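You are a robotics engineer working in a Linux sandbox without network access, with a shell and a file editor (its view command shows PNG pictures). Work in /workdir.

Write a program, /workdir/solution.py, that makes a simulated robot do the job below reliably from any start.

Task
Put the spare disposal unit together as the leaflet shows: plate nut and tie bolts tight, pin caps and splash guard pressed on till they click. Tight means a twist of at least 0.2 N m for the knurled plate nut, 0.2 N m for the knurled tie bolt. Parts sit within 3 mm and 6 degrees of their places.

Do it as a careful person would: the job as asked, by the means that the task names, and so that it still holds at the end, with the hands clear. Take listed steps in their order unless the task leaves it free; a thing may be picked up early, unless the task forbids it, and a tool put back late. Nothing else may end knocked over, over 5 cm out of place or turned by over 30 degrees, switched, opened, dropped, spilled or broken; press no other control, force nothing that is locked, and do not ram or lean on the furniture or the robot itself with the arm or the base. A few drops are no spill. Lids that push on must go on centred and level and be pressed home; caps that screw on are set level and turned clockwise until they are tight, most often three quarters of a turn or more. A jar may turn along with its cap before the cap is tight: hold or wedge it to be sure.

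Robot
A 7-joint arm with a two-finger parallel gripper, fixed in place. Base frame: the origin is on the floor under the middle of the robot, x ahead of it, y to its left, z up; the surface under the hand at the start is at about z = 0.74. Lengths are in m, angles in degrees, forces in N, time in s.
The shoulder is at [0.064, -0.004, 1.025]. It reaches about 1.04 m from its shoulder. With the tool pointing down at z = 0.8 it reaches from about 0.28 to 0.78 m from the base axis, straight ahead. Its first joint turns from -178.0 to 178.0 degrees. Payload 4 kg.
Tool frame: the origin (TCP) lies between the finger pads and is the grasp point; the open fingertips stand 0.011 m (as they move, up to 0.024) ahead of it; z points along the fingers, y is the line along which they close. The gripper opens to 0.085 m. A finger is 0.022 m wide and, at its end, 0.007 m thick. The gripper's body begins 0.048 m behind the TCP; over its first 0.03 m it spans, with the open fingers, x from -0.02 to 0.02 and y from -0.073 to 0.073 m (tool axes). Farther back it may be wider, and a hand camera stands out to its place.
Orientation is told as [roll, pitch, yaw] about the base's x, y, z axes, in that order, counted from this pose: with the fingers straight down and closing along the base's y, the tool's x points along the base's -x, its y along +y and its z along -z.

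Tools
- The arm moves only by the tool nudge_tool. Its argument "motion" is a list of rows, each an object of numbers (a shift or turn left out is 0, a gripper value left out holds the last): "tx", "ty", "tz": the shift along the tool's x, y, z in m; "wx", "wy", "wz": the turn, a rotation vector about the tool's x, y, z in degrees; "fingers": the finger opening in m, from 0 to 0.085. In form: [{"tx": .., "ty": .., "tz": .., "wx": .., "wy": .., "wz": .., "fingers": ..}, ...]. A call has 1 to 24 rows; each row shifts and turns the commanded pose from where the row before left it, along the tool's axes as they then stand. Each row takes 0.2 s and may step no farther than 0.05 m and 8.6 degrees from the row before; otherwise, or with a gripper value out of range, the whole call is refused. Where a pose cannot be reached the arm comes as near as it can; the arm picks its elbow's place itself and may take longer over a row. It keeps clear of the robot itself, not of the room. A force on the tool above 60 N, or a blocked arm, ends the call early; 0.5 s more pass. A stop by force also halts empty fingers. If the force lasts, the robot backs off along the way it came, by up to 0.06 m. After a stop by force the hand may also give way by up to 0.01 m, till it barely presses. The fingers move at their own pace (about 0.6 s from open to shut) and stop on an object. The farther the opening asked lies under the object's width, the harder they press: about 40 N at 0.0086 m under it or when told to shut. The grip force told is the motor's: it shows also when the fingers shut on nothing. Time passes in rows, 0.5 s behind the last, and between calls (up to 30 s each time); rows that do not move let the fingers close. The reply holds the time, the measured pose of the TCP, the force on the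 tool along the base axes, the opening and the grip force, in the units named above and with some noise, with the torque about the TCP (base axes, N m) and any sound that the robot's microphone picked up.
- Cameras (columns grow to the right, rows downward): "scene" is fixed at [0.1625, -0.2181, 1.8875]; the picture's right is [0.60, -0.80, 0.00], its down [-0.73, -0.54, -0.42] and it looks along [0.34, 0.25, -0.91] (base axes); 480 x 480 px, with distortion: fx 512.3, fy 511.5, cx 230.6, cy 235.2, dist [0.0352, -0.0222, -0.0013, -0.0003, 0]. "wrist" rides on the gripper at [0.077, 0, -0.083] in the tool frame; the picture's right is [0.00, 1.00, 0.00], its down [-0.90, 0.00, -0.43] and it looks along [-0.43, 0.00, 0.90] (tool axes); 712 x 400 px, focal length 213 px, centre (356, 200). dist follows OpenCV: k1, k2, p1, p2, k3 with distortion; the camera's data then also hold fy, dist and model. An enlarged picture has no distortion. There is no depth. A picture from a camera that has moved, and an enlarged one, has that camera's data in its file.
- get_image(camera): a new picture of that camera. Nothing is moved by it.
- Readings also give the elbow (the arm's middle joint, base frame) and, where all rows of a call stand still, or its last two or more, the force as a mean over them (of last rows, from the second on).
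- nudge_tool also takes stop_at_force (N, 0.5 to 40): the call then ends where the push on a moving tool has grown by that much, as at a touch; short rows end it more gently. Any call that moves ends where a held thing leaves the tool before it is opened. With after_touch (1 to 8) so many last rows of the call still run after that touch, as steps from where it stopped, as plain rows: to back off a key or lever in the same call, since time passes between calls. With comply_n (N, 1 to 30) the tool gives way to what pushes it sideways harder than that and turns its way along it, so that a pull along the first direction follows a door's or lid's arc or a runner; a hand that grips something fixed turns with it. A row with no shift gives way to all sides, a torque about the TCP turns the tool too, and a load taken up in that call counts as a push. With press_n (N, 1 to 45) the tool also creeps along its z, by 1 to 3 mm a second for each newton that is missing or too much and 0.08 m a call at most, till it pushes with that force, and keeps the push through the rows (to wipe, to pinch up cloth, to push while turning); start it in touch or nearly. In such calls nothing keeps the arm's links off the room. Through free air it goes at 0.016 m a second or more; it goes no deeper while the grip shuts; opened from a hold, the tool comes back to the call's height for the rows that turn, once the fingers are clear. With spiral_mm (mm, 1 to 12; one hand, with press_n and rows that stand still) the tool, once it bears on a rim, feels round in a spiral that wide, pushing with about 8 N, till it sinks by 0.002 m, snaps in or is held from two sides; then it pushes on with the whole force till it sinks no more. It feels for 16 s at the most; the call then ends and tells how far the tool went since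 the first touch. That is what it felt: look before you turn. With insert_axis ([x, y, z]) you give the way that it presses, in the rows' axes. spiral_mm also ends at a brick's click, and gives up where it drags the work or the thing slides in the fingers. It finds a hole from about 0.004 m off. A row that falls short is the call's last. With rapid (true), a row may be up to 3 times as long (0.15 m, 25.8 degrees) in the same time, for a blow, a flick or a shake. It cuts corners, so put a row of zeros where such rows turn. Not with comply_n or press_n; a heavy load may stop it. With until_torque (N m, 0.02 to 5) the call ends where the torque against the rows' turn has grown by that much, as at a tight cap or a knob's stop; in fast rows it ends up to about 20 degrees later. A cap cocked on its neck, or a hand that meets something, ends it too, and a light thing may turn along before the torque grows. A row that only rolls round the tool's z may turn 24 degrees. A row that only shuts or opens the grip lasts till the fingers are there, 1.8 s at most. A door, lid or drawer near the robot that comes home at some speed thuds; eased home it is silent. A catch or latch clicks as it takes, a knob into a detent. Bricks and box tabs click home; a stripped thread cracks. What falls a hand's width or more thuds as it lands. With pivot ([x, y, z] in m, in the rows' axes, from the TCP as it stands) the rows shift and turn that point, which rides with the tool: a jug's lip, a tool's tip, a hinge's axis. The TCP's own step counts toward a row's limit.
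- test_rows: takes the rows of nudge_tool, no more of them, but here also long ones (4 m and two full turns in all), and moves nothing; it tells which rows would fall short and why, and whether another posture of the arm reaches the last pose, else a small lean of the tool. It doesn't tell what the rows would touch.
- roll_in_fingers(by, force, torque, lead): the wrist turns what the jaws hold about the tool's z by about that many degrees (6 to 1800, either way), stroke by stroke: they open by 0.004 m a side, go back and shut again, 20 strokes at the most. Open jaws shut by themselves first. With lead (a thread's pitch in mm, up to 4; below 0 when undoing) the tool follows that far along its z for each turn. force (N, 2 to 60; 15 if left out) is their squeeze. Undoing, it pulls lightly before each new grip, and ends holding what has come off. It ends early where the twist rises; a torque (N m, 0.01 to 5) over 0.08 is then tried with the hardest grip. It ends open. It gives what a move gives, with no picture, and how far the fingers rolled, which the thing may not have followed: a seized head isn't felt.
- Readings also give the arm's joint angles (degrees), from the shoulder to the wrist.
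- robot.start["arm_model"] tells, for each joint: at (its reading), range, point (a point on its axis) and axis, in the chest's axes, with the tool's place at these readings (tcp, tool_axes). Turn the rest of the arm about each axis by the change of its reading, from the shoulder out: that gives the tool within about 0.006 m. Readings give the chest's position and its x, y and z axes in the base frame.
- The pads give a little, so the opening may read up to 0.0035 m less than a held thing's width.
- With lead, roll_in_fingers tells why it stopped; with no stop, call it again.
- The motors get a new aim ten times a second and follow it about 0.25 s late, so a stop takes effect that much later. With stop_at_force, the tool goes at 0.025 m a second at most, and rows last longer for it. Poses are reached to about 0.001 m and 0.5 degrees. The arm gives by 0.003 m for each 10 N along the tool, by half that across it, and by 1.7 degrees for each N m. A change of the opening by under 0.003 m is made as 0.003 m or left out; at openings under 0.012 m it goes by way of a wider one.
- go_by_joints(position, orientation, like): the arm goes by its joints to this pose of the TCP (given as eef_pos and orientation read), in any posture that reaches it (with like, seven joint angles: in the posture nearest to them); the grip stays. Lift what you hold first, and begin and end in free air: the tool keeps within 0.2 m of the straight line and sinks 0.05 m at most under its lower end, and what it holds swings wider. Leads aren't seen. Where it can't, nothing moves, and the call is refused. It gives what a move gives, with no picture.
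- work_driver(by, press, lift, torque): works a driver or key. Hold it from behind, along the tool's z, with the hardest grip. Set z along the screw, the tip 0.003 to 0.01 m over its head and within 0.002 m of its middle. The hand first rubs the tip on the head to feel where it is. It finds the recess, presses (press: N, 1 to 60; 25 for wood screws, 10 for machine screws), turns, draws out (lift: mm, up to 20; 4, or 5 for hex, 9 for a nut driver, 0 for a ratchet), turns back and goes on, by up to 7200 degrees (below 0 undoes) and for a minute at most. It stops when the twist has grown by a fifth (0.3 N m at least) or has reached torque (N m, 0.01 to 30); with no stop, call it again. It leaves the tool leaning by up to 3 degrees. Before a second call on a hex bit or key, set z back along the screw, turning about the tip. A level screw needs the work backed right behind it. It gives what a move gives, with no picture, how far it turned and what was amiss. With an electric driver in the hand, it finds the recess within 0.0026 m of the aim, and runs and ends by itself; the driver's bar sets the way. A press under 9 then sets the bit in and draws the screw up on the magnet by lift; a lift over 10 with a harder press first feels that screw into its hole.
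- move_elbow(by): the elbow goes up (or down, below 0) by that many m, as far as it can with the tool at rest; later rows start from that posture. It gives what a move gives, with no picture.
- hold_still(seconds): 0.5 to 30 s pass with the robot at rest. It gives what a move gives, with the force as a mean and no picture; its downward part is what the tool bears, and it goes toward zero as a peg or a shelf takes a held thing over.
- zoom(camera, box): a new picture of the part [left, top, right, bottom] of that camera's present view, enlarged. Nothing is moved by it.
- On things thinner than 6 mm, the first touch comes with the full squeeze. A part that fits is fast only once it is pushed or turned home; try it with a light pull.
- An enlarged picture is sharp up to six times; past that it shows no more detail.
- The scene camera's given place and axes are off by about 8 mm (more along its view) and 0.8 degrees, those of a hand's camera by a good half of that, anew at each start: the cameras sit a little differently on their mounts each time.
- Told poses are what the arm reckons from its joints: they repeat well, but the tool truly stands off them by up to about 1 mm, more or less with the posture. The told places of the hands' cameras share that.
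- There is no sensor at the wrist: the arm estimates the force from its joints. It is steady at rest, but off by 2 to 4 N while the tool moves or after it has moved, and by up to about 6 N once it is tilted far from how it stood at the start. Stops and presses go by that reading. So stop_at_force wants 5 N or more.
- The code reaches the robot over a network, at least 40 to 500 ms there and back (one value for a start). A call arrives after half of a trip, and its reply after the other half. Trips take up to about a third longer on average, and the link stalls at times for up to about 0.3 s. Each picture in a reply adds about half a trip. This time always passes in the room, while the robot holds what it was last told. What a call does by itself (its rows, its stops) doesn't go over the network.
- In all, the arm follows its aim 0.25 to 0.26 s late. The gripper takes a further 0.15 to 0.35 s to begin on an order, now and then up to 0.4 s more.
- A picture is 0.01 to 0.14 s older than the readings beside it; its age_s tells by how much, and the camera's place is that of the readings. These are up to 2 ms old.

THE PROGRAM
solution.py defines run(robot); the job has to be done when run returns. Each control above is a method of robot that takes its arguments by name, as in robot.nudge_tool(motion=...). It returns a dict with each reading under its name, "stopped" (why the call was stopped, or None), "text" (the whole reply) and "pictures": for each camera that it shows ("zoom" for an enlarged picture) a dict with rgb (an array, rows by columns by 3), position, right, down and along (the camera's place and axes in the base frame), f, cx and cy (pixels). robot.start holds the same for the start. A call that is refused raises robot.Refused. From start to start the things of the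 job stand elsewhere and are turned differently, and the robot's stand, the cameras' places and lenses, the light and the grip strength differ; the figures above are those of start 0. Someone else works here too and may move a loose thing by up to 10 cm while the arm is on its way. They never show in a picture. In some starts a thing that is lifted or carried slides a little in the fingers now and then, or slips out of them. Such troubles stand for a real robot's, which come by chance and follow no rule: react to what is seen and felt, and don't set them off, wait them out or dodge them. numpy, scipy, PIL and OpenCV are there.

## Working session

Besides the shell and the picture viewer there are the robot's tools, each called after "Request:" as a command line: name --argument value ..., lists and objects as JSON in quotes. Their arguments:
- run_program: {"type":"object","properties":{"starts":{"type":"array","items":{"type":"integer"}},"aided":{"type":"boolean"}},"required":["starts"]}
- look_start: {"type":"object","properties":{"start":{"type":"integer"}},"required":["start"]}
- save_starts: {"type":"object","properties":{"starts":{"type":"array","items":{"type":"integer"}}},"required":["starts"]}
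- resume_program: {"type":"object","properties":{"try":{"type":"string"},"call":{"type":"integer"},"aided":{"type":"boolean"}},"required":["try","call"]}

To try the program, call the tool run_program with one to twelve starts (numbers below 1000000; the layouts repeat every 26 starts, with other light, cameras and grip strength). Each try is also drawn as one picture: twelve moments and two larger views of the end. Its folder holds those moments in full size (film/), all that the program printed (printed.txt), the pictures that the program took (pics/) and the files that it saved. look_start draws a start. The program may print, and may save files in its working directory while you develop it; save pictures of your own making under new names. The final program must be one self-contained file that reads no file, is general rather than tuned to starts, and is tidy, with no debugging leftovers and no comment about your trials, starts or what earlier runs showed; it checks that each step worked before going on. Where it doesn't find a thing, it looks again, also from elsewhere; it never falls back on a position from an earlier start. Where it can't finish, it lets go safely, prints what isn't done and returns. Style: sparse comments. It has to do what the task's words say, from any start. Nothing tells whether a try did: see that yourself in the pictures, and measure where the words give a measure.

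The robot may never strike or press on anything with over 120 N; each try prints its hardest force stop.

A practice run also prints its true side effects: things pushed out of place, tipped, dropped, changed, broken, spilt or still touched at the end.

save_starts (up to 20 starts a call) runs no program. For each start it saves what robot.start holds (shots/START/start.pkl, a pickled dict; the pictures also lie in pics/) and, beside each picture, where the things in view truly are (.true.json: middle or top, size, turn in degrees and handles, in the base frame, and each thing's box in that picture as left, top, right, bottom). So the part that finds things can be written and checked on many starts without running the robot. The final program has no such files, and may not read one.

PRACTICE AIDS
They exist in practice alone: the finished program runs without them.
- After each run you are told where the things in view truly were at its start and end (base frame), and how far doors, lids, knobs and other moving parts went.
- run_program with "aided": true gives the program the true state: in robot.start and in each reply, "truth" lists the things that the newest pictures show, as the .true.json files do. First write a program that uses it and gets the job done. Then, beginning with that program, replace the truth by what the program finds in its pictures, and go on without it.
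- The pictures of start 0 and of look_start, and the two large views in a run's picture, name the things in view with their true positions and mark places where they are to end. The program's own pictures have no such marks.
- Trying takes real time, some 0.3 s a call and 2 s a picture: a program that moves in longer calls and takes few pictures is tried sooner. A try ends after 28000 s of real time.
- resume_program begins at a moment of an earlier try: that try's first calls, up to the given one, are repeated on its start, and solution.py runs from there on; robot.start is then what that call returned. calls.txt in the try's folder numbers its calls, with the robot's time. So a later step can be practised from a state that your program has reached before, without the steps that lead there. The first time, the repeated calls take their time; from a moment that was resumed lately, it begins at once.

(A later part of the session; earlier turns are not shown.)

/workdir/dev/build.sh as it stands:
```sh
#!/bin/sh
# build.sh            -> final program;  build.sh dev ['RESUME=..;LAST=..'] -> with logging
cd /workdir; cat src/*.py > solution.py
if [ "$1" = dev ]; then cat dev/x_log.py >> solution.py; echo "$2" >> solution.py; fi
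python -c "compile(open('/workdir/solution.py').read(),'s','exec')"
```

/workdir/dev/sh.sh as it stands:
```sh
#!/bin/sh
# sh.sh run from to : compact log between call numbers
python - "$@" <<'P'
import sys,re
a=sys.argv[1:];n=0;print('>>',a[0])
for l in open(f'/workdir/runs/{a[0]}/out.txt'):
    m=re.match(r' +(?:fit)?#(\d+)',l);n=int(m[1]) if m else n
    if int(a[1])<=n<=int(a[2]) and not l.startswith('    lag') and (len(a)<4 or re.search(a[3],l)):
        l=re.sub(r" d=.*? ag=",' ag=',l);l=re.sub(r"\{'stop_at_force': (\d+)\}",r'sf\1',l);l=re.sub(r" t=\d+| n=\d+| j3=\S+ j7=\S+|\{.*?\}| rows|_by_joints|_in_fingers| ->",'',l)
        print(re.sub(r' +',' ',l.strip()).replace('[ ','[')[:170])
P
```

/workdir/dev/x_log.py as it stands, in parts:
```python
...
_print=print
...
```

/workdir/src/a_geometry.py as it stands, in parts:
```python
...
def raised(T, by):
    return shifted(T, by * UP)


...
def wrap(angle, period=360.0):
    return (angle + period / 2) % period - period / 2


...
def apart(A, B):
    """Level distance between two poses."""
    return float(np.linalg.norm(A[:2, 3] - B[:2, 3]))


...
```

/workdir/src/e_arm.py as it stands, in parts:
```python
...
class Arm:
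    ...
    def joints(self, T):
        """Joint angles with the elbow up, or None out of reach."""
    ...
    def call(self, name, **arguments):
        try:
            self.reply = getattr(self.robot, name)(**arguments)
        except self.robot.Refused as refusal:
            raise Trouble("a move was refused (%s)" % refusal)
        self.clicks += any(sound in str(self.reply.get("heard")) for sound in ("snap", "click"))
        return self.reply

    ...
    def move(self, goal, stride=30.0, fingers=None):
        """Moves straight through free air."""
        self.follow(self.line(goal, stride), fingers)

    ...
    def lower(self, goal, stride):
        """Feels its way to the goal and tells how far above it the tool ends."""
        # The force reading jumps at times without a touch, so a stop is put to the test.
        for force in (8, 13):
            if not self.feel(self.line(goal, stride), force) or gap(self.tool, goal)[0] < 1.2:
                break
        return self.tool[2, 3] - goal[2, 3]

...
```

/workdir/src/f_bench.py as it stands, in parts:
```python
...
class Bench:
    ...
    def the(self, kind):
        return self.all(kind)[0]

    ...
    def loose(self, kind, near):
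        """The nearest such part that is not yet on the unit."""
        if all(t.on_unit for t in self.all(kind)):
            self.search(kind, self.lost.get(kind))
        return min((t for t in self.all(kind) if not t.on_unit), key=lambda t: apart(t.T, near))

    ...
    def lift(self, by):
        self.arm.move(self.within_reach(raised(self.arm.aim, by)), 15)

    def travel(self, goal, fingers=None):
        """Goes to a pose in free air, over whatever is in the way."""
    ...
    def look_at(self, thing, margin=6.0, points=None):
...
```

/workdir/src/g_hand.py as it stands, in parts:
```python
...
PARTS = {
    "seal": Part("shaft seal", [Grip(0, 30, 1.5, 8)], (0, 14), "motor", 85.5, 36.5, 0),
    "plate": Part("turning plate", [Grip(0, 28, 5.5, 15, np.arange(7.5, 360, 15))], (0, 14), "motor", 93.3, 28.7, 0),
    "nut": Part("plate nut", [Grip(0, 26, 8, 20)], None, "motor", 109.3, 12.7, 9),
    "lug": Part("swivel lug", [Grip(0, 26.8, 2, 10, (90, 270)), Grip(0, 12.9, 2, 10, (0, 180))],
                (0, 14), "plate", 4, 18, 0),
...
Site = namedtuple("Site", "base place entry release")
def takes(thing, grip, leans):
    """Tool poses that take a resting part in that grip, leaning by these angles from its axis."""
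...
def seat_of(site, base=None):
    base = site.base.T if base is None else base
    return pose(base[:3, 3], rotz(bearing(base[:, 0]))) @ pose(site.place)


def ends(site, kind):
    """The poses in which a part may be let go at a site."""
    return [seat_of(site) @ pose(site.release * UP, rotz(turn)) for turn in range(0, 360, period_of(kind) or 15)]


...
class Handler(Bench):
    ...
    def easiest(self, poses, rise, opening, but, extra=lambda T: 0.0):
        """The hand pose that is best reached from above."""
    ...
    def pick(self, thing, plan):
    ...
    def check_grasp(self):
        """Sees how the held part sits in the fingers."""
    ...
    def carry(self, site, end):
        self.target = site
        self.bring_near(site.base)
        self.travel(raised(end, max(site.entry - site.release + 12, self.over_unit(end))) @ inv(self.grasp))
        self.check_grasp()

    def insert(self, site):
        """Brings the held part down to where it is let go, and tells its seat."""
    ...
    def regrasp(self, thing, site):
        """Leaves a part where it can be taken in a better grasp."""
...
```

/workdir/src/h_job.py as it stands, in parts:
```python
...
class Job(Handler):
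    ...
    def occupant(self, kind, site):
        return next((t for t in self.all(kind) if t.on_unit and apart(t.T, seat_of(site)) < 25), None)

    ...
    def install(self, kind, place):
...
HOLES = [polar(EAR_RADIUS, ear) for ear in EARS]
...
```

```bash
cd /workdir/dev; cat > x_tight.py <<'E'
RESUME="/workdir/runs/023_start21/state354.pkl"
def _bolts(job):
    job.look_at(job.the('hopper'),20)
    return [(round(1000*t['centre'][0]),round(1000*t['centre'][1]),round(1000*t['centre'][2]),t['yaw']) for t in _truth[0] if 'tie bolt' in t['name']]+[(t['tilt'],t['foot_top_z']) for t in _truth[0] if 'hopper' in t['name']]
def _at(job,i):
    arm,grip,site=job.arm,PARTS['bolt'].grips[0],job.site('bolt',HOLES[i]);thing=job.occupant('bolt',site);seat=seat_of(site)
    thing.T=raised(seat,thing.T[2,3]-seat[2,3])
    goal=job.easiest(takes(thing,grip,[0]),18,grip.width+12,thing,lambda T:abs(arm.joints(T)[6])/100)
    job.travel(raised(goal,18),grip.width+10);arm.lower(goal,5);return thing,seat
def _off(job):
    job.arm.aim=job.arm.tool;job.arm.grip(37);job.lift(35);_print(_bolts(job))
def _steps(job,limit,strokes):
    arm=job.arm;out=[]
    for s in range(strokes):
        arm.grip(33);j=arm.reply['joint angles'][6]
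        arm.call('nudge_tool',motion=[dict(wz=-20)]*(3 if s==0 else 6)+[{}]*2);arm.call('nudge_tool',motion=[dict(fingers=0.012)]);arm.call('hold_still',seconds=.5)
        for k in range(12):
            r=arm.call('nudge_tool',motion=[dict(wz=5,tz=.000014)]*2);out.append(r['torque'][2])
            if abs(r['torque'][2])>limit: break
        out.append('|')
        if abs(r['torque'][2])>limit: break
    _print(' '.join(o if o=='|' else f'{100*o:.0f}' for o in out))
def _exp(job,*a):
    _print(_bolts(job))
    for i in range(3):
        thing,seat=_at(job,i);left=2040
        while left>6:
            r=job.arm.call('roll_in_fingers',by=min(left,1800),torque=0.35,lead=1.0);left-=r['fingers rolled'];_print(r['fingers rolled'],r['stopped'])
            if r['stopped']: break
        thing.T=seat;_off(job)
    for i in (0,1,2,0,1,2):
        _at(job,i);_steps(job,0.45,3);_off(job)
    raise SystemExit
Job.carry_out=_exp
E
./build.sh dev "$(cat x_tight.py)"
```

```text
(no output)
```

Request:
resume_program --try "023_start21" --call 354 --aided true

```text
start 21: the program ran to its end; ended at 1774 s after 308 calls; force stops 0; side effects: none; picture: runs/024_start21/film.png
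truly, at the start (base frame, m): shaft seal middle [0.374, 0.303, 0.744], turned -93.0 degrees; turning plate middle [0.409, 0.081, 0.751], turned -13.0 degrees; swivel lug middle [0.479, 0.374, 0.745], turned -18.0 degrees; swivel lug middle [0.572, 0.259, 0.745], turned 164.0 degrees; slotted ring middle [0.504, 0.491, 0.757], turned 170.0 degrees; green gasket middle [0.654, 0.427, 0.755], turned -78.0 degrees; black hopper middle [0.632, -0.102, 0.783], turned -87.0 degrees; mounting ring middle [0.459, -0.309, 0.744], turned -62.0 degrees; knurled plate nut middle [0.739, 0.103, 0.75], turned -80.0 degrees; splash guard middle [0.759, -0.283, 0.748], turned -176.0 degrees; red pin cap middle [0.717, 0.162, 0.745], turned -103.0 degrees; red pin cap middle [0.632, 0.305, 0.745], turned -64.0 degrees; knurled tie bolt middle [0.443, -0.204, 0.748], turned -83.0 degrees; knurled tie bolt middle [0.494, -0.182, 0.748], turned -177.0 degrees; knurled tie bolt middle [0.49, -0.077, 0.748], turned 51.0 degrees; bolt block middle [0.43, -0.1, 0.76], turned -90.0 degrees
truly, at the end (base frame, m): turning plate middle [0.575, 0.1, 0.844], turned -90.0 degrees; swivel lug middle [0.575, 0.131, 0.842], turned -90.0 degrees; slotted ring middle [0.575, 0.1, 0.842], turned 135.0 degrees; green gasket middle [0.575, 0.101, 0.848], turned -111.0 degrees; black hopper middle [0.56, 0.1, 0.894], turned -90.0 degrees; mounting ring middle [0.459, -0.309, 0.744], turned -62.0 degrees; knurled plate nut middle [0.575, 0.101, 0.859], turned -91.0 degrees; splash guard middle [0.759, -0.283, 0.748], turned -176.0 degrees; red pin cap middle [0.575, 0.131, 0.853], turned -70.0 degrees; knurled tie bolt middle [0.615, 0.17, 0.88], turned 12.0 degrees; knurled tie bolt middle [0.495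, 0.1, 0.88], turned 109.0 degrees; knurled tie bolt middle [0.615, 0.031, 0.88], turned 98.0 degrees; disposal unit motor middle [0.561, 0.095, 0.802], turned -90.0 degrees; bolt block middle [0.43, -0.099, 0.76], turned -90.0 degrees; ring rest middle [0.654, 0.425, 0.746], turned -79.0 degrees
[(615, 170, 886, 39.0), (495, 100, 886, 148.0), (615, 31, 886, 159.0), (0, [0.851, 0.937])]
900.0 None
900.0 None
240.0 None
[(615, 170, 886, 39.0), (495, 100, 886, 148.0), (615, 31, 880, -82.0), (0, [0.851, 0.937])]
900.0 None
720.0 None
420.0 None
[(615, 170, 880, 160.0), (495, 100, 886, 148.0), (615, 31, 880, -81.0), (0, [0.851, 0.937])]
940.0 None
720.0 None
380.0 None
[(614, 170, 880, 160.0), (495, 99, 880, -91.0), (615, 32, 880, -81.0), (0, [0.851, 0.937])]
-3 11 9 0 -21 -5 0 4 8 -1 -2 -5 | 5 0 -2 12 35 30 23 1 15 10 29 9 | 28 17 31 17 23 36 9 38 28 21 15 18 |
[(614, 170, 880, 160.0), (495, 100, 880, -91.0), (615, 32, 880, 100.0), (0, [0.851, 0.937])]
9 4 -7 7 -2 10 1 21 -1 27 21 27 | 32 35 33 16 38 18 27 16 31 29 21 30 | 2 20 16 16 19 16 25 35 13 5 25 7 |
[(614, 170, 880, 14.0), (495, 100, 880, -91.0), (615, 32, 880, 99.0), (0, [0.851, 0.937])]
1 -4 -6 -16 -13 -3 0 -1 0 -5 1 8 | 19 27 12 34 25 20 17 15 29 20 40 21 | 12 26 18 35 3 18 26 31 18 50 |
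[(614, 170, 880, 14.0), (495, 100, 880, 117.0), (615, 31, 880, 99.0), (0, [0.851, 0.937])]
24 9 43 36 19 30 35 29 23 30 22 41 | 36 17 33 13 31 39 30 44 9 47 |
[(614, 170, 880, 14.0), (495, 100, 880, 117.0), (615, 31, 880, 98.0), (0, [0.851, 0.937])]
33 29 31 48 |
[(614, 170, 880, 12.0), (495, 100, 880, 117.0), (615, 31, 880, 98.0), (0, [0.851, 0.937])]
26 42 29 17 30 39 32 33 32 28 1 21 | 35 21 31 9 27 21 32 21 19 20 1 37 | 24 11 35 13 30 2 36 0 20 19 21 26 |
[(615, 170, 880, 12.0), (495, 100, 880, 109.0), (615, 31, 880, 98.0), (0, [0.851, 0.937])]
```

```bash
cd /workdir/dev; ls ../runs/023_start21/state*.pkl | sed 's/.*state//' | sort -n | tr '\n' ' '; grep -m1 hold_still ../runs/024_start21/out.txt; cat > x_tight2.py <<'E'
RESUME="/workdir/runs/023_start21/stateKK.pkl"
def _yaw(job,thing):
    job.look_at(thing,20)
    return [(round(1000*t['centre'][2]),t['yaw']) for t in _truth[0] if 'tie bolt' in t['name'] and t['centre'][2]>.85]
def _tq(arm,n=6): return np.mean([arm.call('hold_still',seconds=.5)['torque'][2] for _ in range(n)])
def _exp(job,*a):
    arm=job.arm;site=job.site('bolt',HOLES[0]);thing=job.loose('bolt',seat_of(site))
    job.regrasp(thing,site)
    plan=job.plan(thing,ends(site,'bolt'),[0]);job.pick(thing,plan);job.carry(site,plan.seat);job.insert(site)
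    _print('start',_yaw(job,thing));job.held=None;left=2100
    while left>6:
        r=arm.call('roll_in_fingers',by=min(left,1800),torque=0.35,lead=1.0);left-=r['fingers rolled'];_print(r['fingers rolled'],r['stopped'],_yaw(job,thing))
        if r['stopped']: break
    r=arm.call('hold_still',seconds=5);_print(r['text']);_print([arm.call('hold_still',seconds=3)['torque'][2] for _ in range(8)])
    for s in range(4):
        arm.call('nudge_tool',motion=[dict(fingers=0.033)]);j=arm.reply['joint angles'][6]
        arm.call('nudge_tool',motion=[dict(wz=(j-40)/12)]*12+[{}]*2);j2=arm.reply['joint angles'][6];arm.call('nudge_tool',motion=[dict(fingers=0.0)]);out=[]
        for k in range(8):
            r=arm.call('nudge_tool',motion=[dict(wz=5,tz=.000014)]*2);out.append((round(100*_tq(arm)),_yaw(job,thing)[0][1]))
        _print(j,j2,r['gripper_force'],out)
    raise SystemExit
Job.carry_out=_exp
E
K=$(ls ../runs/023_start21/state*.pkl | sed 's/.*state//;s/.pkl//' | sort -n | head -1); sed -i "s/KK/$K/" x_tight2.py; ./build.sh dev "$(cat x_tight2.py)"; echo K=$K
```

```text
35.pkl 57.pkl 77.pkl 98.pkl 108.pkl 128.pkl 149.pkl 170.pkl 192.pkl 213.pkl 235.pkl 255.pkl 284.pkl 326.pkl 354.pkl 364.pkl 374.pkl 384.pkl 393.pkl 401.pkl 422.pkl    #355 t=838 hold_still {'seconds': 0.5} -> [493.8  77.2 970.4] F[2.4, 0.8, 0.8] w=33.6/0 j3=-0 j7=-46   
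K=35
```

Request:
resume_program --try "023_start21" --call 35 --aided true

```text
start 21: the program ran to its end; ended at 703 s after 329 calls; force stops 0; side effects: wd bolt2 is still touched; picture: runs/025_start21/film.png
truly, at the start (base frame, m): shaft seal middle [0.374, 0.303, 0.744], turned -93.0 degrees; turning plate middle [0.409, 0.081, 0.751], turned -13.0 degrees; swivel lug middle [0.479, 0.374, 0.745], turned -18.0 degrees; swivel lug middle [0.572, 0.259, 0.745], turned 164.0 degrees; slotted ring middle [0.504, 0.491, 0.757], turned 170.0 degrees; green gasket middle [0.654, 0.427, 0.755], turned -78.0 degrees; black hopper middle [0.632, -0.102, 0.783], turned -87.0 degrees; mounting ring middle [0.459, -0.309, 0.744], turned -62.0 degrees; knurled plate nut middle [0.739, 0.103, 0.75], turned -80.0 degrees; splash guard middle [0.759, -0.283, 0.748], turned -176.0 degrees; red pin cap middle [0.717, 0.162, 0.745], turned -103.0 degrees; red pin cap middle [0.632, 0.305, 0.745], turned -64.0 degrees; knurled tie bolt middle [0.443, -0.204, 0.748], turned -83.0 degrees; knurled tie bolt middle [0.494, -0.182, 0.748], turned -177.0 degrees; knurled tie bolt middle [0.49, -0.077, 0.748], turned 51.0 degrees; bolt block middle [0.43, -0.1, 0.76], turned -90.0 degrees
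truly, at the end (base frame, m): shaft seal middle [0.374, 0.303, 0.744], turned -93.0 degrees; turning plate middle [0.409, 0.081, 0.751], turned -13.0 degrees; swivel lug middle [0.479, 0.374, 0.745], turned -18.0 degrees; swivel lug middle [0.572, 0.259, 0.745], turned 164.0 degrees; slotted ring middle [0.504, 0.491, 0.757], turned 170.0 degrees; green gasket middle [0.654, 0.427, 0.755], turned -78.0 degrees; black hopper middle [0.632, -0.102, 0.783], turned -87.0 degrees; mounting ring middle [0.459, -0.309, 0.744], turned -62.0 degrees; knurled plate nut middle [0.739, 0.103, 0.75], turned -80.0 degrees; splash guard middle [0.759, -0.283, 0.748], turned -176.0 degrees; red pin cap middle [0.717, 0.162, 0.745], turned -103.0 degrees; red pin cap middle [0.632, 0.305, 0.745], turned -64.0 degrees; knurled tie bolt middle [0.443, -0.204, 0.748], turned -83.0 degrees; knurled tie bolt middle [0.494, -0.182, 0.748], turned -177.0 degrees; knurled tie bolt middle [0.614, 0.03, 0.88], turned 33.0 degrees; disposal unit motor middle [0.561, 0.095, 0.802], turned -90.0 degrees
start [(886, 33.0)]
920.0 None [(883, -166.0)]
720.0 None [(881, -166.0)]
460.0 None [(880, 95.0)]
clock: 331.8
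eef_pos: [0.6149, 0.03, 0.9334]
orientation: [1.7, 0.0, 73.9]
force: [1.3, 1.1, 0.0]
mean force: [1.22, 0.99, 0.03]
torque: [-0.12, 0.16, -0.01]
grip_width: 0.0378
gripper_force: 0.1
joint angles: [15.3, 40.7, 24.3, 70.7, -16.6, 73.7, -97.2]
elbow: [0.3279, 0.0672, 1.3421]
chest position: [0.0, 0.0, 1.0249]
chest axes: [[1.0, 0.0, 0.0], [0.0, 1.0, 0.0], [0.0, 0.0, 1.0]]
[-0.01, -0.01, -0.01, -0.01, -0.01, -0.01, 0.0, 0.0]
-97.2 24.6 43.7 [(-7, 85.0), (-2, 75.0), (-11, 65.0), (11, 55.0), (3, 46.0), (30, 37.0), (24, 33.0), (23, 33.0)]
-46.1 30.0 43.8 [(6, 33.0), (32, 33.0), (-6, 33.0), (12, 33.0), (6, 33.0), (11, 33.0), (17, 33.0), (2, 33.0)]
-40.9 30.6 43.8 [(11, 33.0), (24, 33.0), (7, 33.0), (18, 33.0), (22, 33.0), (36, 33.0), (25, 33.0), (11, 33.0)]
-40.0 30.6 43.5 [(0, 33.0), (28, 33.0), (14, 33.0), (18, 33.0), (13, 33.0), (18, 33.0), (18, 33.0), (24, 33.0)]
```

```bash
cd /workdir/dev; ./sh.sh 023_start21 354 372 | cut -c1-150; grep -n -B6 -m1 roll_in ../runs/025_start21/out.txt | cut -c1-200; cat > x_tight3.py <<'E'
RESUME="/workdir/runs/023_start21/state354.pkl"
def _bolts(job):
    h=job.the('hopper');v=job.look_at(h,20)
    return [(round(1000*t['centre'][2]),t['yaw'],t['foot_top_z']) for t in _truth[0] if 'tie bolt' in t['name']]+[(t['tilt'],t['foot_top_z']) for t in _truth[0] if 'hopper' in t['name']]
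def _at(job,i):
    arm,grip,site=job.arm,PARTS['bolt'].grips[0],job.site('bolt',HOLES[i]);thing=job.occupant('bolt',site);seat=seat_of(site)
    thing.T=raised(seat,thing.T[2,3]-seat[2,3])
    goal=job.easiest(takes(thing,grip,[0]),18,grip.width+12,thing,lambda T:abs(arm.joints(T)[6])/100)
    job.travel(raised(goal,18),grip.width+10);arm.lower(goal,5);return thing,seat
def _off(job):
    job.arm.aim=job.arm.tool;job.arm.grip(37);job.lift(35);_print(_bolts(job))
def _exp(job,*a):
    _print(_bolts(job));arm=job.arm
    for i in range(3):
        thing,seat=_at(job,i)
        arm.grip(21);f0=arm.reply['force'];arm.call('nudge_tool',motion=[dict(tz=.0012),{},{},{}]);_print('push',f0,arm.reply['force'],_bolts(job))
        for k in range(5):
            r=job.arm.call('roll_in_fingers',by=1800,torque=0.35,lead=1.0);_print(r['fingers rolled'],r['stopped'],r['force'],r['eef_pos'][2])
            if r['stopped']: break
        thing.T=seat;_off(job)
    raise SystemExit
Job.carry_out=_exp
E
./build.sh dev "$(cat x_tight3.py)"
```

```text
>> 023_start21
fit#354 inspect bolt [494.15 99.38 841.18] tilt 0.2 yaw 75.5 ag=0.88
fit#354 inspect bolt [494.36 109.32 844.97] tilt 9.5 yaw 75.3 ag=0.62
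truth []
== tighten bolt (call 354, real 1077)
#355 3 f=35.0 [494.2 77.9 1019.6] F[0.7, 1.2, 0.7] w=33.6/0
#356 go [614.9 31. 1018.5] F[0.7, 1.9, -0.1] w=33.6/0
#357 4 [614.6 30.5 959. ] F[1.1, 0.9, -0.1] w=33.6/0
#358 4 sf8 [614.7 30.5 941. ] F[0.1, 0.8, 1.0] w=33.6/0
#359 roll [615.3 30.8 938.9] F[-0.1, 1.3, -1.3] w=37.8/0 fingers rolled: 900.0| strokes: 6
#360 roll [615.3 30.8 937.3] F[0.0, 2.0, -0.5] w=37.8/0 fingers rolled: 720.0| strokes: 5
#361 roll [614.9 31.3 935.3] F[1.6, 0.5, -0.9] w=36.5/0 fingers rolled: 662.0| strokes: 6| stopped: the twist at the wrist rose to the torque asked fo
#362 1 f=37.0 [614.9 31.3 935.3] F[1.7, 0.6, -0.8] w=36.5/0
#363 4 [614.8 31.1 970.9] F[1.3, 1.7, -1.6] w=36.8/0
fit#364 inspect bolt [615.12 30.35 835.74] tilt 0.2 yaw -90.0 ag=0.56
truth []
== tighten bolt (call 364, real 1362)
#365 2 f=35.0 [614.9 31.3 999.7] F[1.5, 1.0, -0.6] w=36.5/0
#366 go [615.3 169.2 999.1] F[-0.6, 1.4, -0.6] w=36.5/0
#367 3 [614.9 169.2 958.9] F[1.0, 1.2, 0.4] w=36.8/0
#368 4 sf8 [614.8 169.1 941. ] F[1.1, 1.5, -0.1] w=36.5/0
#369 roll [614.2 169. 938.1] F[1.4, 1.1, -0.4] w=37.8/0 fingers rolled: 900.0| strokes: 6
#370 roll [614.6 169.5 935.5] F[0.2, 0.5, -0.3] w=37.8/0 fingers rolled: 720.0| strokes: 5
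#371 roll [614.4 169.5 935.4] F[0.8, 1.4, 0.1] w=37.8/0 fingers rolled: 378.0| strokes: 6| stopped: the twist at the wrist rose to the torque asked fo
#372 1 f=37.0 [614.4 169.5 935.4] F[0.9, 1.3, 0.3] w=37.8/0
57- fit#78 sight motor [574.88  99.94 739.97] tilt 0.0 yaw -90.0 d=[-0.1  -0.09  0.07] tool d=[-0.12  0.07 -0.07] r=[-0.  0.  0.] ag=0.86 n=262 
58-   #79 t=154 2 rows  -> [615.3  30.3 947.5] F[0.6, 0.4, -0.9] w=25.0/43 j3=-1 j7=11   
59-    lag move [-0.2  -0.38 -0.31] [-0.21 -0.08 -0.07]
60-   #80 t=155 4 rows {'stop_at_force': 8} -> [614.8  30.9 940.8] F[-1.7, -0.3, -0.6] w=25.0/44 j3=-1 j7=11   
61-    lag lower [-0.7   0.22 -0.01] [-0.24  0.02 -0.07]
62-DEPTH bolt [-0.7   0.22 -0.01]
63:   #82 t=221 roll_in_fingers {'by': 1800, 'torque': 0.35, 'lead': 1.0} -> [615.5  30.4 936.8] F[0.2, 0.1, 0.5] w=37.8/0 j3=44 j7=-168 fingers rolled: 920.0| strokes: 6  
```

Request:
resume_program --try "023_start21" --call 354 --aided true

```text
start 21: the program ran to its end; ended at 1457 s after 42 calls; force stops 0; side effects: none; picture: runs/026_start21/film.png
truly, at the start (base frame, m): shaft seal middle [0.374, 0.303, 0.744], turned -93.0 degrees; turning plate middle [0.409, 0.081, 0.751], turned -13.0 degrees; swivel lug middle [0.479, 0.374, 0.745], turned -18.0 degrees; swivel lug middle [0.572, 0.259, 0.745], turned 164.0 degrees; slotted ring middle [0.504, 0.491, 0.757], turned 170.0 degrees; green gasket middle [0.654, 0.427, 0.755], turned -78.0 degrees; black hopper middle [0.632, -0.102, 0.783], turned -87.0 degrees; mounting ring middle [0.459, -0.309, 0.744], turned -62.0 degrees; knurled plate nut middle [0.739, 0.103, 0.75], turned -80.0 degrees; splash guard middle [0.759, -0.283, 0.748], turned -176.0 degrees; red pin cap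 middle [0.717, 0.162, 0.745], turned -103.0 degrees; red pin cap middle [0.632, 0.305, 0.745], turned -64.0 degrees; knurled tie bolt middle [0.443, -0.204, 0.748], turned -83.0 degrees; knurled tie bolt middle [0.494, -0.182, 0.748], turned -177.0 degrees; knurled tie bolt middle [0.49, -0.077, 0.748], turned 51.0 degrees; bolt block middle [0.43, -0.1, 0.76], turned -90.0 degrees
truly, at the end (base frame, m): turning plate middle [0.575, 0.1, 0.844], turned -89.0 degrees; swivel lug middle [0.574, 0.131, 0.842], turned -90.0 degrees; slotted ring middle [0.575, 0.1, 0.842], turned 135.0 degrees; green gasket middle [0.575, 0.101, 0.848], turned -111.0 degrees; black hopper middle [0.56, 0.101, 0.894], turned -90.0 degrees; mounting ring middle [0.459, -0.309, 0.744], turned -62.0 degrees; knurled plate nut middle [0.575, 0.101, 0.859], turned -91.0 degrees; splash guard middle [0.759, -0.283, 0.748], turned -176.0 degrees; red pin cap middle [0.575, 0.131, 0.853], turned -69.0 degrees; knurled tie bolt middle [0.614, 0.17, 0.88], turned 143.0 degrees; knurled tie bolt middle [0.495, 0.1, 0.88], turned -139.0 degrees; knurled tie bolt middle [0.615, 0.032, 0.88], turned 40.0 degrees; disposal unit motor middle [0.561, 0.095, 0.802], turned -90.0 degrees; bolt block middle [0.43, -0.099, 0.76], turned -90.0 degrees; ring rest middle [0.654, 0.425, 0.746], turned -79.0 degrees
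[(886, 39.0, [0.842, 0.93]), (886, 148.0, [0.842, 0.93]), (886, 159.0, [0.842, 0.93]), (0, [0.851, 0.937])]
push [0.1, 0.7, 0.7] [0.1, 0.0, 3.0] [(886, 39.0, [0.842, 0.93]), (886, 148.0, [0.842, 0.93]), (886, 159.0, [0.842, 0.93]), (0, [0.851, 0.937])]
900.0 None [1.0, 1.3, -0.5] 0.9382
900.0 None [0.2, 1.4, -1.1] 0.936
482.0 the twist at the wrist rose to the torque asked for [0.7, 2.2, -0.2] 0.9346
[(886, 39.0, [0.842, 0.93]), (886, 148.0, [0.842, 0.93]), (879, 34.0, [0.835, 0.923]), (1, [0.85, 0.941])]
push [0.0, 1.3, -0.1] [-0.2, 0.9, 2.6] [(886, 39.0, [0.842, 0.93]), (886, 148.0, [0.842, 0.93]), (879, 34.0, [0.835, 0.923]), (1, [0.85, 0.941])]
900.0 None [0.1, 0.9, -0.6] 0.9382
645.0 None [0.6, 1.4, -0.2] 0.9356
400.0 the twist at the wrist rose to the torque asked for [0.8, 0.6, -0.9] 0.9348
[(880, 144.0, [0.836, 0.924]), (886, 148.0, [0.842, 0.93]), (880, 36.0, [0.836, 0.924]), (0, [0.851, 0.937])]
push [0.2, 0.7, -0.4] [-0.1, 0.6, 2.3] [(880, 144.0, [0.836, 0.924]), (886, 148.0, [0.842, 0.93]), (880, 36.0, [0.836, 0.924]), (0, [0.851, 0.937])]
940.0 None [0.2, 0.6, 0.4] 0.939
720.0 None [-0.2, 0.9, -0.5] 0.9375
398.0 the twist at the wrist rose to the torque asked for [0.9, 0.1, -1.2] 0.9359
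[(880, 143.0, [0.836, 0.924]), (880, -139.0, [0.836, 0.924]), (880, 40.0, [0.836, 0.924]), (0, [0.851, 0.937])]
```

```bash
cd /workdir/dev; python - <<'E'
s=open('x_tight2.py').read()
i=s.index("    r=arm.call('hold_still',seconds=5)");j=s.index("    raise SystemExit")
s=s[:i]+'''    for tq in (.06,.1,.15,.18,.2,.22,.25,.28,.3,.35,.35,.4,.5,.6,.8):
        r=arm.call('roll_in_fingers',by=360,torque=tq,lead=1.0);_print(tq,r['fingers rolled'],r['strokes'],str(r['stopped'])[-70:],r['torque'][2],r.get('heard'),_yaw(job,thing),r['eef_pos'][2])
'''+s[j:]
open('x_tight4.py','w').write(s)
E
./build.sh dev "$(cat x_tight4.py)"
```

```text
(no output)
```

Request:
resume_program --try "023_start21" --call 35 --aided true

```text
start 21: the program ran to its end; ended at 591 s after 82 calls; force stops 0; side effects: none; picture: runs/027_start21/film.png
truly, at the start (base frame, m): shaft seal middle [0.374, 0.303, 0.744], turned -93.0 degrees; turning plate middle [0.409, 0.081, 0.751], turned -13.0 degrees; swivel lug middle [0.479, 0.374, 0.745], turned -18.0 degrees; swivel lug middle [0.572, 0.259, 0.745], turned 164.0 degrees; slotted ring middle [0.504, 0.491, 0.757], turned 170.0 degrees; green gasket middle [0.654, 0.427, 0.755], turned -78.0 degrees; black hopper middle [0.632, -0.102, 0.783], turned -87.0 degrees; mounting ring middle [0.459, -0.309, 0.744], turned -62.0 degrees; knurled plate nut middle [0.739, 0.103, 0.75], turned -80.0 degrees; splash guard middle [0.759, -0.283, 0.748], turned -176.0 degrees; red pin cap middle [0.717, 0.162, 0.745], turned -103.0 degrees; red pin cap middle [0.632, 0.305, 0.745], turned -64.0 degrees; knurled tie bolt middle [0.443, -0.204, 0.748], turned -83.0 degrees; knurled tie bolt middle [0.494, -0.182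, 0.748], turned -177.0 degrees; knurled tie bolt middle [0.49, -0.077, 0.748], turned 51.0 degrees; bolt block middle [0.43, -0.1, 0.76], turned -90.0 degrees
truly, at the end (base frame, m): shaft seal middle [0.374, 0.303, 0.744], turned -93.0 degrees; turning plate middle [0.409, 0.081, 0.751], turned -13.0 degrees; swivel lug middle [0.479, 0.374, 0.745], turned -18.0 degrees; swivel lug middle [0.572, 0.259, 0.745], turned 164.0 degrees; slotted ring middle [0.504, 0.491, 0.757], turned 170.0 degrees; green gasket middle [0.654, 0.427, 0.755], turned -78.0 degrees; black hopper middle [0.632, -0.102, 0.783], turned -87.0 degrees; mounting ring middle [0.459, -0.309, 0.744], turned -62.0 degrees; knurled plate nut middle [0.739, 0.103, 0.75], turned -80.0 degrees; splash guard middle [0.759, -0.283, 0.748], turned -176.0 degrees; red pin cap middle [0.717, 0.162, 0.745], turned -103.0 degrees; red pin cap middle [0.632, 0.305, 0.745], turned -64.0 degrees; knurled tie bolt middle [0.443, -0.204, 0.748], turned -83.0 degrees; knurled tie bolt middle [0.494, -0.182, 0.748], turned -177.0 degrees; knurled tie bolt middle [0.615, 0.031, 0.88], turned 34.0 degrees; disposal unit motor middle [0.562, 0.095, 0.802], turned -90.0 degrees
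start [(886, 35.0)]
920.0 None [(883, -163.0)]
900.0 None [(881, 19.0)]
280.0 None [(880, 101.0)]
0.06 42.0 2 the twist at the wrist rose to the torque asked for 0.0 None [(880, 55.0)] 0.9339
0.1 1.0 2 the twist at the wrist rose to the torque asked for 0.05 None [(880, 52.0)] 0.9339
0.15 2.0 2 the twist at the wrist rose to the torque asked for 0.01 None [(880, 47.0)] 0.9341
0.18 2.0 2 the twist at the wrist rose to the torque asked for -0.07 None [(880, 36.0)] 0.9341
0.2 1.0 2 the twist at the wrist rose to the torque asked for -0.04 None [(880, 36.0)] 0.9341
0.22 2.0 2 the twist at the wrist rose to the torque asked for -0.13 None [(880, 35.0)] 0.9342
0.25 1.0 2 the twist at the wrist rose to the torque asked for -0.09 None [(880, 35.0)] 0.9343
0.28 1.0 2 the twist at the wrist rose to the torque asked for 0.02 None [(880, 37.0)] 0.9345
0.3 1.0 2 the twist at the wrist rose to the torque asked for -0.06 None [(880, 35.0)] 0.9344
0.35 12.0 2 the twist at the wrist rose to the torque asked for 0.0 None [(880, 35.0)] 0.9345
0.35 1.0 2 the twist at the wrist rose to the torque asked for 0.11 None [(880, 35.0)] 0.9347
0.4 17.0 2 the twist at the wrist rose to the torque asked for -0.07 None [(880, 38.0)] 0.9353
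0.5 360.0 3 None -0.02 None [(880, 35.0)] 0.9351
0.6 360.0 3 None -0.22 None [(880, 35.0)] 0.9344
0.8 360.0 3 None -0.07 None [(880, 34.0)] 0.934
```

```bash
cd /workdir/dev; python - <<'E'
s=open('x_tight3.py').read()
i=s.index("def _exp")
s=s[:i]+'''def _exp(job,*a):
    b0=_bolts(job);_print(b0);arm=job.arm
    for i,k in ((0,2),(1,0),(2,1)):
        thing,seat=_at(job,i);left=2100 if i==0 else 1800
        while left>6:
            r=arm.call('roll_in_fingers',by=min(left,1800),torque=0.8,lead=1.0,force=60);left-=r['fingers rolled'];b=_bolts(job);_print(r['fingers rolled'],r['stopped'],wrap(b0[k][1]-b[k][1]))
            if r['stopped']: break
        for by in ((30,30,20,20,30,30,30,30,60,60,120,240) if i==0 else (180,120,60,60,60,120,240)):
            r=arm.call('roll_in_fingers',by=by,torque=.8,lead=1.0,force=60);b=_bolts(job);_print(by,r['fingers rolled'],r['strokes'],str(r['stopped'])[-90:],r.get('heard'),wrap(b0[k][1]-b[k][1]),b[k][2],b[3:],r['eef_pos'][2])
        thing.T=seat;_off(job)
    raise SystemExit
Job.carry_out=_exp
'''
open('x_tight5.py','w').write(s)
E
./build.sh dev "$(cat x_tight5.py)"
```

```text
(no output)
```

Request:
resume_program --try "023_start21" --call 354 --aided true

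```text
start 21: the program ran to its end; ended at 1812 s after 91 calls; force stops 0; side effects: none; picture: runs/028_start21/film.png
truly, at the start (base frame, m): shaft seal middle [0.374, 0.303, 0.744], turned -93.0 degrees; turning plate middle [0.409, 0.081, 0.751], turned -13.0 degrees; swivel lug middle [0.479, 0.374, 0.745], turned -18.0 degrees; swivel lug middle [0.572, 0.259, 0.745], turned 164.0 degrees; slotted ring middle [0.504, 0.491, 0.757], turned 170.0 degrees; green gasket middle [0.654, 0.427, 0.755], turned -78.0 degrees; black hopper middle [0.632, -0.102, 0.783], turned -87.0 degrees; mounting ring middle [0.459, -0.309, 0.744], turned -62.0 degrees; knurled plate nut middle [0.739, 0.103, 0.75], turned -80.0 degrees; splash guard middle [0.759, -0.283, 0.748], turned -176.0 degrees; red pin cap middle [0.717, 0.162, 0.745], turned -103.0 degrees; red pin cap middle [0.632, 0.305, 0.745], turned -64.0 degrees; knurled tie bolt middle [0.443, -0.204, 0.748], turned -83.0 degrees; knurled tie bolt middle [0.494, -0.182, 0.748], turned -177.0 degrees; knurled tie bolt middle [0.49, -0.077, 0.748], turned 51.0 degrees; bolt block middle [0.43, -0.1, 0.76], turned -90.0 degrees
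truly, at the end (base frame, m): turning plate middle [0.576, 0.1, 0.844], turned -90.0 degrees; swivel lug middle [0.575, 0.131, 0.842], turned -90.0 degrees; swivel lug middle [0.575, 0.069, 0.842], turned 90.0 degrees; slotted ring middle [0.575, 0.101, 0.842], turned 135.0 degrees; green gasket middle [0.575, 0.101, 0.848], turned -112.0 degrees; black hopper middle [0.56, 0.101, 0.894], turned -90.0 degrees; mounting ring middle [0.459, -0.309, 0.744], turned -62.0 degrees; knurled plate nut middle [0.575, 0.1, 0.859], turned -91.0 degrees; splash guard middle [0.759, -0.283, 0.748], turned -176.0 degrees; red pin cap middle [0.576, 0.069, 0.853], turned -112.0 degrees; red pin cap middle [0.575, 0.131, 0.853], turned -70.0 degrees; knurled tie bolt middle [0.615, 0.17, 0.882], turned -30.0 degrees; knurled tie bolt middle [0.495, 0.101, 0.88], turned -138.0 degrees; knurled tie bolt middle [0.615, 0.031, 0.88], turned -7.0 degrees; disposal unit motor middle [0.561, 0.095, 0.802], turned -90.0 degrees; bolt block middle [0.43, -0.099, 0.76], turned -90.0 degrees
[(886, 39.0, [0.842, 0.93]), (886, 148.0, [0.842, 0.93]), (886, 159.0, [0.842, 0.93]), (0, [0.851, 0.937])]
900.0 None -180.0
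720.0 None -180.0
480.0 None -60.0
30 30.0 1 None None -29.0 [0.836, 0.924] [(0, [0.851, 0.937])] 0.9367
30 30.0 1 None None 1.0 [0.836, 0.924] [(0, [0.851, 0.937])] 0.9364
20 20.0 1 None None 21.0 [0.836, 0.924] [(0, [0.851, 0.938])] 0.9365
20 20.0 1 None None 41.0 [0.836, 0.924] [(0, [0.851, 0.938])] 0.9362
30 30.0 1 None None 70.0 [0.836, 0.924] [(1, [0.85, 0.94])] 0.9367
30 30.0 1 None None 100.0 [0.835, 0.923] [(1, [0.85, 0.941])] 0.9366
30 30.0 1 None None 124.0 [0.835, 0.923] [(1, [0.85, 0.941])] 0.9365
30 30.0 1 None None 141.0 [0.835, 0.923] [(2, [0.85, 0.941])] 0.9366
60 60.0 1 None None 151.0 [0.835, 0.923] [(2, [0.85, 0.942])] 0.9369
60 60.0 1 None None 162.0 [0.835, 0.923] [(2, [0.85, 0.942])] 0.9374
120 120.0 2 None None 171.0 [0.835, 0.923] [(2, [0.85, 0.942])] 0.9376
240 240.0 3 None None -176.0 [0.835, 0.923] [(2, [0.849, 0.943])] 0.9384
[(886, 39.0, [0.842, 0.93]), (887, 135.0, [0.841, 0.932]), (879, -25.0, [0.835, 0.923]), (2, [0.849, 0.943])]
900.0 None -180.0
546.0 it turns too hard, or the strokes slip, at about 0.51 N m -46.0
180 180.0 3 None None -12.0 [0.838, 0.926] [(1, [0.85, 0.941])] 0.9375
120 120.0 2 None None 4.0 [0.838, 0.926] [(1, [0.85, 0.941])] 0.9375
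60 60.0 2 None None 11.0 [0.838, 0.926] [(1, [0.85, 0.941])] 0.9373
60 60.0 2 None None 22.0 [0.838, 0.926] [(1, [0.85, 0.941])] 0.9376
60 60.0 2 None None 31.0 [0.838, 0.926] [(1, [0.85, 0.941])] 0.938
120 120.0 2 None None 46.0 [0.838, 0.926] [(1, [0.85, 0.941])] 0.938
240 240.0 3 None None 69.0 [0.838, 0.926] [(1, [0.85, 0.941])] 0.9378
[(882, -30.0, [0.838, 0.926]), (886, 135.0, [0.842, 0.93]), (879, -23.0, [0.835, 0.923]), (1, [0.85, 0.941])]
940.0 None -128.0
720.0 None -129.0
140.0 None -2.0
180 180.0 2 None None 155.0 [0.836, 0.925] [(1, [0.851, 0.938])] 0.9366
120 120.0 2 None None -169.0 [0.836, 0.924] [(0, [0.851, 0.938])] 0.9368
60 60.0 2 None None -153.0 [0.836, 0.924] [(0, [0.851, 0.938])] 0.9372
60 60.0 2 None None -128.0 [0.836, 0.924] [(0, [0.851, 0.938])] 0.9372
60 60.0 2 None None -122.0 [0.836, 0.924] [(0, [0.851, 0.938])] 0.9376
120 120.0 2 None None -105.0 [0.836, 0.924] [(0, [0.851, 0.938])] 0.9378
240 240.0 3 None None -74.0 [0.836, 0.924] [(0, [0.851, 0.938])] 0.9385
[(882, -30.0, [0.838, 0.926]), (880, -138.0, [0.836, 0.924]), (880, -7.0, [0.835, 0.924]), (0, [0.851, 0.938])]
```

```bash
cd /workdir/dev; python - <<'E'
s=open('x_tight3.py').read().replace('state354','state255')
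i=s.index("def _exp")
s=s[:i]+'''def _y(job,i):
    job.look_at(job.the('hopper'),30);p=seat_of(job.site('bolt',HOLES[i]))[:2,3]
    return next(((t['yaw'],round(1000*t['centre'][2]),t['tilt']) for t in _truth[0] if 'tie bolt' in t['name'] and np.linalg.norm(1000*np.array(t['centre'][:2])-p)<15),(0,0,0))
def _roll(job,left,**k):
    sg=np.sign(left);left=abs(left)
    while left>6:
        r=job.arm.call('roll_in_fingers',by=float(sg*min(left,1800)),torque=0.8,lead=float(sg),**k);left-=abs(r['fingers rolled'])
        if r['stopped']: _print(r['stopped']);break
    job.arm.aim=job.arm.tool
def _off(job):
    job.arm.aim=job.arm.tool;job.arm.grip(37);job.lift(35)
def _exp(job,*a):
    arm=job.arm;y0=[]
    for i in range(3):
        site=job.site('bolt',HOLES[i]);thing=job.loose('bolt',seat_of(site))
        if i==0:
            job.regrasp(thing,site)
            ear=Site(job.the('hopper'),None,69,site.entry+9);ear=min((ear._replace(place=(*h[:2],-15)) for h in HOLES),key=lambda e:apart(seat_of(e),seat_of(site)))
            plan=job.plan(thing,ends(site,'bolt'),[0]);job.pick(thing,plan);job.carry(ear._replace(release=site.release),plan.seat);job.insert(ear);job.check_grasp();job.insert(site)
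            y0.append(_y(job,i));thing.on_unit=True;job.held=None
        else:
            job.install('bolt',HOLES[i]);y0.append(_y(job,i));_at(job,i)
            if i==1: arm.grip(21);arm.move(raised(arm.aim,1.0))
        for k in range(3): _roll(job,120);_print(i,y0[i],_y(job,i),arm.reply['force'],arm.reply['eef_pos'][2])
        _roll(job,1740);_print(i,_y(job,i))
        for by in (50,20,20,30): _roll(job,by,force=60);y=_y(job,i);_print(' ',by,wrap(y0[i][0]-y[0]),y,_bolts(job)[-1])
        _roll(job,-200);_off(job)
    raise SystemExit
Job.carry_out=_exp
'''
open('x_tight6.py','w').write(s)
E
./build.sh dev "$(cat x_tight6.py)"
```

```text
(no output)
```

Request:
resume_program --try "023_start21" --call 255 --aided true

```text
start 21: the program ran to its end; ended at 1016 s after 89 calls; force stops 0; side effects: none; picture: runs/029_start21/film.png
truly, at the start (base frame, m): shaft seal middle [0.374, 0.303, 0.744], turned -93.0 degrees; turning plate middle [0.409, 0.081, 0.751], turned -13.0 degrees; swivel lug middle [0.479, 0.374, 0.745], turned -18.0 degrees; swivel lug middle [0.572, 0.259, 0.745], turned 164.0 degrees; slotted ring middle [0.504, 0.491, 0.757], turned 170.0 degrees; green gasket middle [0.654, 0.427, 0.755], turned -78.0 degrees; black hopper middle [0.632, -0.102, 0.783], turned -87.0 degrees; mounting ring middle [0.459, -0.309, 0.744], turned -62.0 degrees; knurled plate nut middle [0.739, 0.103, 0.75], turned -80.0 degrees; splash guard middle [0.759, -0.283, 0.748], turned -176.0 degrees; red pin cap middle [0.717, 0.162, 0.745], turned -103.0 degrees; red pin cap middle [0.632, 0.305, 0.745], turned -64.0 degrees; knurled tie bolt middle [0.443, -0.204, 0.748], turned -83.0 degrees; knurled tie bolt middle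 [0.494, -0.182, 0.748], turned -177.0 degrees; knurled tie bolt middle [0.49, -0.077, 0.748], turned 51.0 degrees; bolt block middle [0.43, -0.1, 0.76], turned -90.0 degrees
truly, at the end (base frame, m): turning plate middle [0.576, 0.1, 0.844], turned -90.0 degrees; swivel lug middle [0.575, 0.069, 0.842], turned 90.0 degrees; slotted ring middle [0.576, 0.1, 0.842], turned 135.0 degrees; green gasket middle [0.575, 0.1, 0.848], turned -112.0 degrees; black hopper middle [0.56, 0.1, 0.894], turned -90.0 degrees; mounting ring middle [0.459, -0.309, 0.744], turned -62.0 degrees; knurled plate nut middle [0.575, 0.1, 0.859], turned -91.0 degrees; splash guard middle [0.759, -0.283, 0.748], turned -176.0 degrees; red pin cap middle [0.576, 0.069, 0.853], turned -112.0 degrees; knurled tie bolt middle [0.443, -0.204, 0.748], turned -83.0 degrees; knurled tie bolt middle [0.494, -0.182, 0.748], turned -177.0 degrees; knurled tie bolt middle [0.615, 0.031, 0.88], turned -161.0 degrees; bolt block middle [0.43, -0.099, 0.76], turned -90.0 degrees
0 (55.0, 886, 0) (-64.0, 885, 0) [0.4, 1.7, -0.3] 0.9406
0 (55.0, 886, 0) (176.0, 885, 0) [0.4, 1.8, -0.1] 0.9406
0 (55.0, 886, 0) (57.0, 885, 0) [0.4, 1.4, -0.5] 0.941
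0 (118.0, 880, 0)
  50 -13.0 (68.0, 880, 0) (0, [0.851, 0.937])
  20 7.0 (48.0, 880, 0) (0, [0.851, 0.937])
  20 27.0 (28.0, 880, 0) (0, [0.851, 0.938])
  30 57.0 (-2.0, 880, 0) (1, [0.85, 0.939])
Stopped, as the fingers met something. Not done: install the tie bolt, tighten the tie bolt, install the mounting ring, install the splash guard.
```

```bash
cd /workdir/dev; grep -n "roll_in" ../runs/029_start21/out.txt | cut -c1-170; grep -n roll_in ../runs/029_start21/calls.txt; tail -22 ../runs/029_start21/out.txt | cut -c1-180
```

```text
79:   #311 t=754 roll_in_fingers {'by': 120.0, 'torque': 0.8, 'lead': 1.0} -> [614.7  30.  940.6] F[0.4, 1.7, -0.3] w=37.8/0 j3=28 j7=-96 fingers rolled: 120.0| strokes: 
80:   #313 t=771 roll_in_fingers {'by': 120.0, 'torque': 0.8, 'lead': 1.0} -> [615.1  30.6 940.6] F[0.4, 1.8, -0.1] w=37.8/0 j3=42 j7=-149 fingers rolled: 120.0| strokes:
81:   #315 t=793 roll_in_fingers {'by': 120.0, 'torque': 0.8, 'lead': 1.0} -> [615.4  30.5 941. ] F[0.4, 1.4, -0.5] w=37.8/0 j3=41 j7=-150 fingers rolled: 120.0| strokes:
82:   #317 t=854 roll_in_fingers {'by': 1740.0, 'torque': 0.8, 'lead': 1.0} -> [614.9  30.3 939.1] F[0.5, 2.0, -1.7] w=37.8/0 j3=44 j7=-168 fingers rolled: 740.0| strokes
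83:   #318 t=915 roll_in_fingers {'by': 1000.0, 'torque': 0.8, 'lead': 1.0} -> [615.2  30.1 937.4] F[0.9, 0.9, 0.9] w=37.8/0 j3=43 j7=-169 fingers rolled: 720.0| strokes:
84:   #319 t=945 roll_in_fingers {'by': 280.0, 'torque': 0.8, 'lead': 1.0} -> [613.8  30.  936.5] F[1.0, 1.7, -0.8] w=37.8/0 j3=24 j7=-97 fingers rolled: 280.0| strokes: 
85:   #321 t=952 roll_in_fingers {'by': 50.0, 'torque': 0.8, 'lead': 1.0, 'force': 60} -> [614.6  29.8 937. ] F[0.6, 1.8, -0.2] w=37.8/0 j3=36 j7=-142 fingers rolled: 50.
86:   #324 t=959 roll_in_fingers {'by': 20.0, 'torque': 0.8, 'lead': 1.0, 'force': 60} -> [615.4  29.5 936.7] F[1.1, 1.4, -0.8] w=37.8/0 j3=41 j7=-160 fingers rolled: 20.
87:   #327 t=973 roll_in_fingers {'by': 20.0, 'torque': 0.8, 'lead': 1.0, 'force': 60} -> [615.8  30.8 936.6] F[0.3, 0.8, -1.1] w=37.8/0 j3=32 j7=-129 fingers rolled: 20.
88:   #330 t=980 roll_in_fingers {'by': 30.0, 'torque': 0.8, 'lead': 1.0, 'force': 60} -> [615.9  30.5 936.5] F[0.8, 2.0, -1.2] w=37.8/0 j3=40 j7=-155 fingers rolled: 30.
89:   #333 t=994 roll_in_fingers {'by': -200.0, 'torque': 0.8, 'lead': -1.0} -> [614.8  30.3 937.5] F[0.6, 1.9, -0.4] w=37.8/0 j3=-8 j7=22 fingers rolled: -200.0| strokes
103:103 278.5 s roll_in_fingers
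104:104 338.6 s roll_in_fingers
105:105 392.1 s roll_in_fingers
311:311 754.5 s roll_in_fingers
313:313 770.6 s roll_in_fingers
315:315 793.2 s roll_in_fingers
317:317 854.3 s roll_in_fingers
318:318 914.6 s roll_in_fingers
319:319 945.3 s roll_in_fingers
321:321 952.1 s roll_in_fingers
324:324 958.6 s roll_in_fingers
327:327 972.9 s roll_in_fingers
330:330 979.6 s roll_in_fingers
333:333 993.5 s roll_in_fingers
   #321 t=952 roll_in_fingers {'by': 50.0, 'torque': 0.8, 'lead': 1.0, 'force': 60} -> [614.6  29.8 937. ] F[0.6, 1.8, -0.2] w=37.8/0 j3=36 j7=-142 fingers rolled: 50.0| strokes: 1
   #324 t=959 roll_in_fingers {'by': 20.0, 'torque': 0.8, 'lead': 1.0, 'force': 60} -> [615.4  29.5 936.7] F[1.1, 1.4, -0.8] w=37.8/0 j3=41 j7=-160 fingers rolled: 20.0| strokes: 1
   #327 t=973 roll_in_fingers {'by': 20.0, 'torque': 0.8, 'lead': 1.0, 'force': 60} -> [615.8  30.8 936.6] F[0.3, 0.8, -1.1] w=37.8/0 j3=32 j7=-129 fingers rolled: 20.0| strokes: 1
   #330 t=980 roll_in_fingers {'by': 30.0, 'torque': 0.8, 'lead': 1.0, 'force': 60} -> [615.9  30.5 936.5] F[0.8, 2.0, -1.2] w=37.8/0 j3=40 j7=-155 fingers rolled: 30.0| strokes: 1
   #333 t=994 roll_in_fingers {'by': -200.0, 'torque': 0.8, 'lead': -1.0} -> [614.8  30.3 937.5] F[0.6, 1.9, -0.4] w=37.8/0 j3=-8 j7=22 fingers rolled: -200.0| strokes: 2  
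   #334 t=994 1 rows f=37.0  -> [614.8  30.3 937.5] F[0.7, 1.9, -0.6] w=37.8/0 j3=-8 j7=22   
   #335 t=996 4 rows  -> [614.8  30.  973. ] F[1.1, 1.0, -0.5] w=37.8/0 j3=-8 j7=22   
== install bolt (call 335, real 933)
 plan bolt [ 485.55 -198.66  742.58] tilt 82.6 yaw -172.1 pick lean 35 q=[-59.  43.   0. 126. -77.  36. 134.] place lean 50 q=[43. 48.  0. 75. 50. 78. 57.] 0.1s
   #336 t=998 2 rows f=35.0  -> [614.5  30.2 985. ] F[0.9, 1.2, -1.0] w=34.9/0 j3=-8 j7=22   
   #337 t=1000 go_by_joints  -> [ 507.9 -115.1  978.9] F[1.6, 1.1, 0.1] w=34.9/0 j3=-6 j7=54   
   #338 t=1003 go_by_joints  -> [ 395.3 -216.3  984.8] F[1.6, 0.8, -0.8] w=34.9/0 j3=-0 j7=87   
   #339 t=1005 7 rows  -> [ 395.6 -216.   818.7] F[0.9, -0.1, 0.4] w=34.9/0 j3=-7 j7=119   
 fit#340 confirm bolt [ 485.43 -198.09  742.72] tilt 82.6 yaw -172.2 d=[0. 0. 0.] tool d=[ 0. -0. -0.] r=[-0.  0.  0.] ag=0.90 n=240 err=[-0.8 -0.   0.4]
   sure 0.95
   #341 t=1007 2 rows  -> [ 395.3 -215.7  805.9] F[1.1, 0.1, 0.2] w=34.9/0 j3=-8 j7=123   
   #342 t=1010 7 rows {'stop_at_force': 8} -> [ 395.7 -215.8  784.4] F[0.5, 0.1, 0.2] w=34.9/0 j3=-10 j7=128 stopped in row 7 (force) STOP 
   #343 t=1011 3 rows {'stop_at_force': 13} -> [ 395.4 -216.3  783.1] F[0.4, 0.2, -1.1] w=34.9/0 j3=-10 j7=128 stopped in row 3 (force) STOP 
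 TROUBLE in install the fingers met something
Stopped, as the fingers met something. Not done: install the tie bolt, tighten the tie bolt, install the mounting ring, install the splash guard.
   #344 t=1016 21 rows  -> [ 394.9 -215.2 1070. ] F[0.7, 0.3, -1.2] w=34.9/0 j3=1 j7=75   
END real 948.3852107524872 cpu 8.383263948
```

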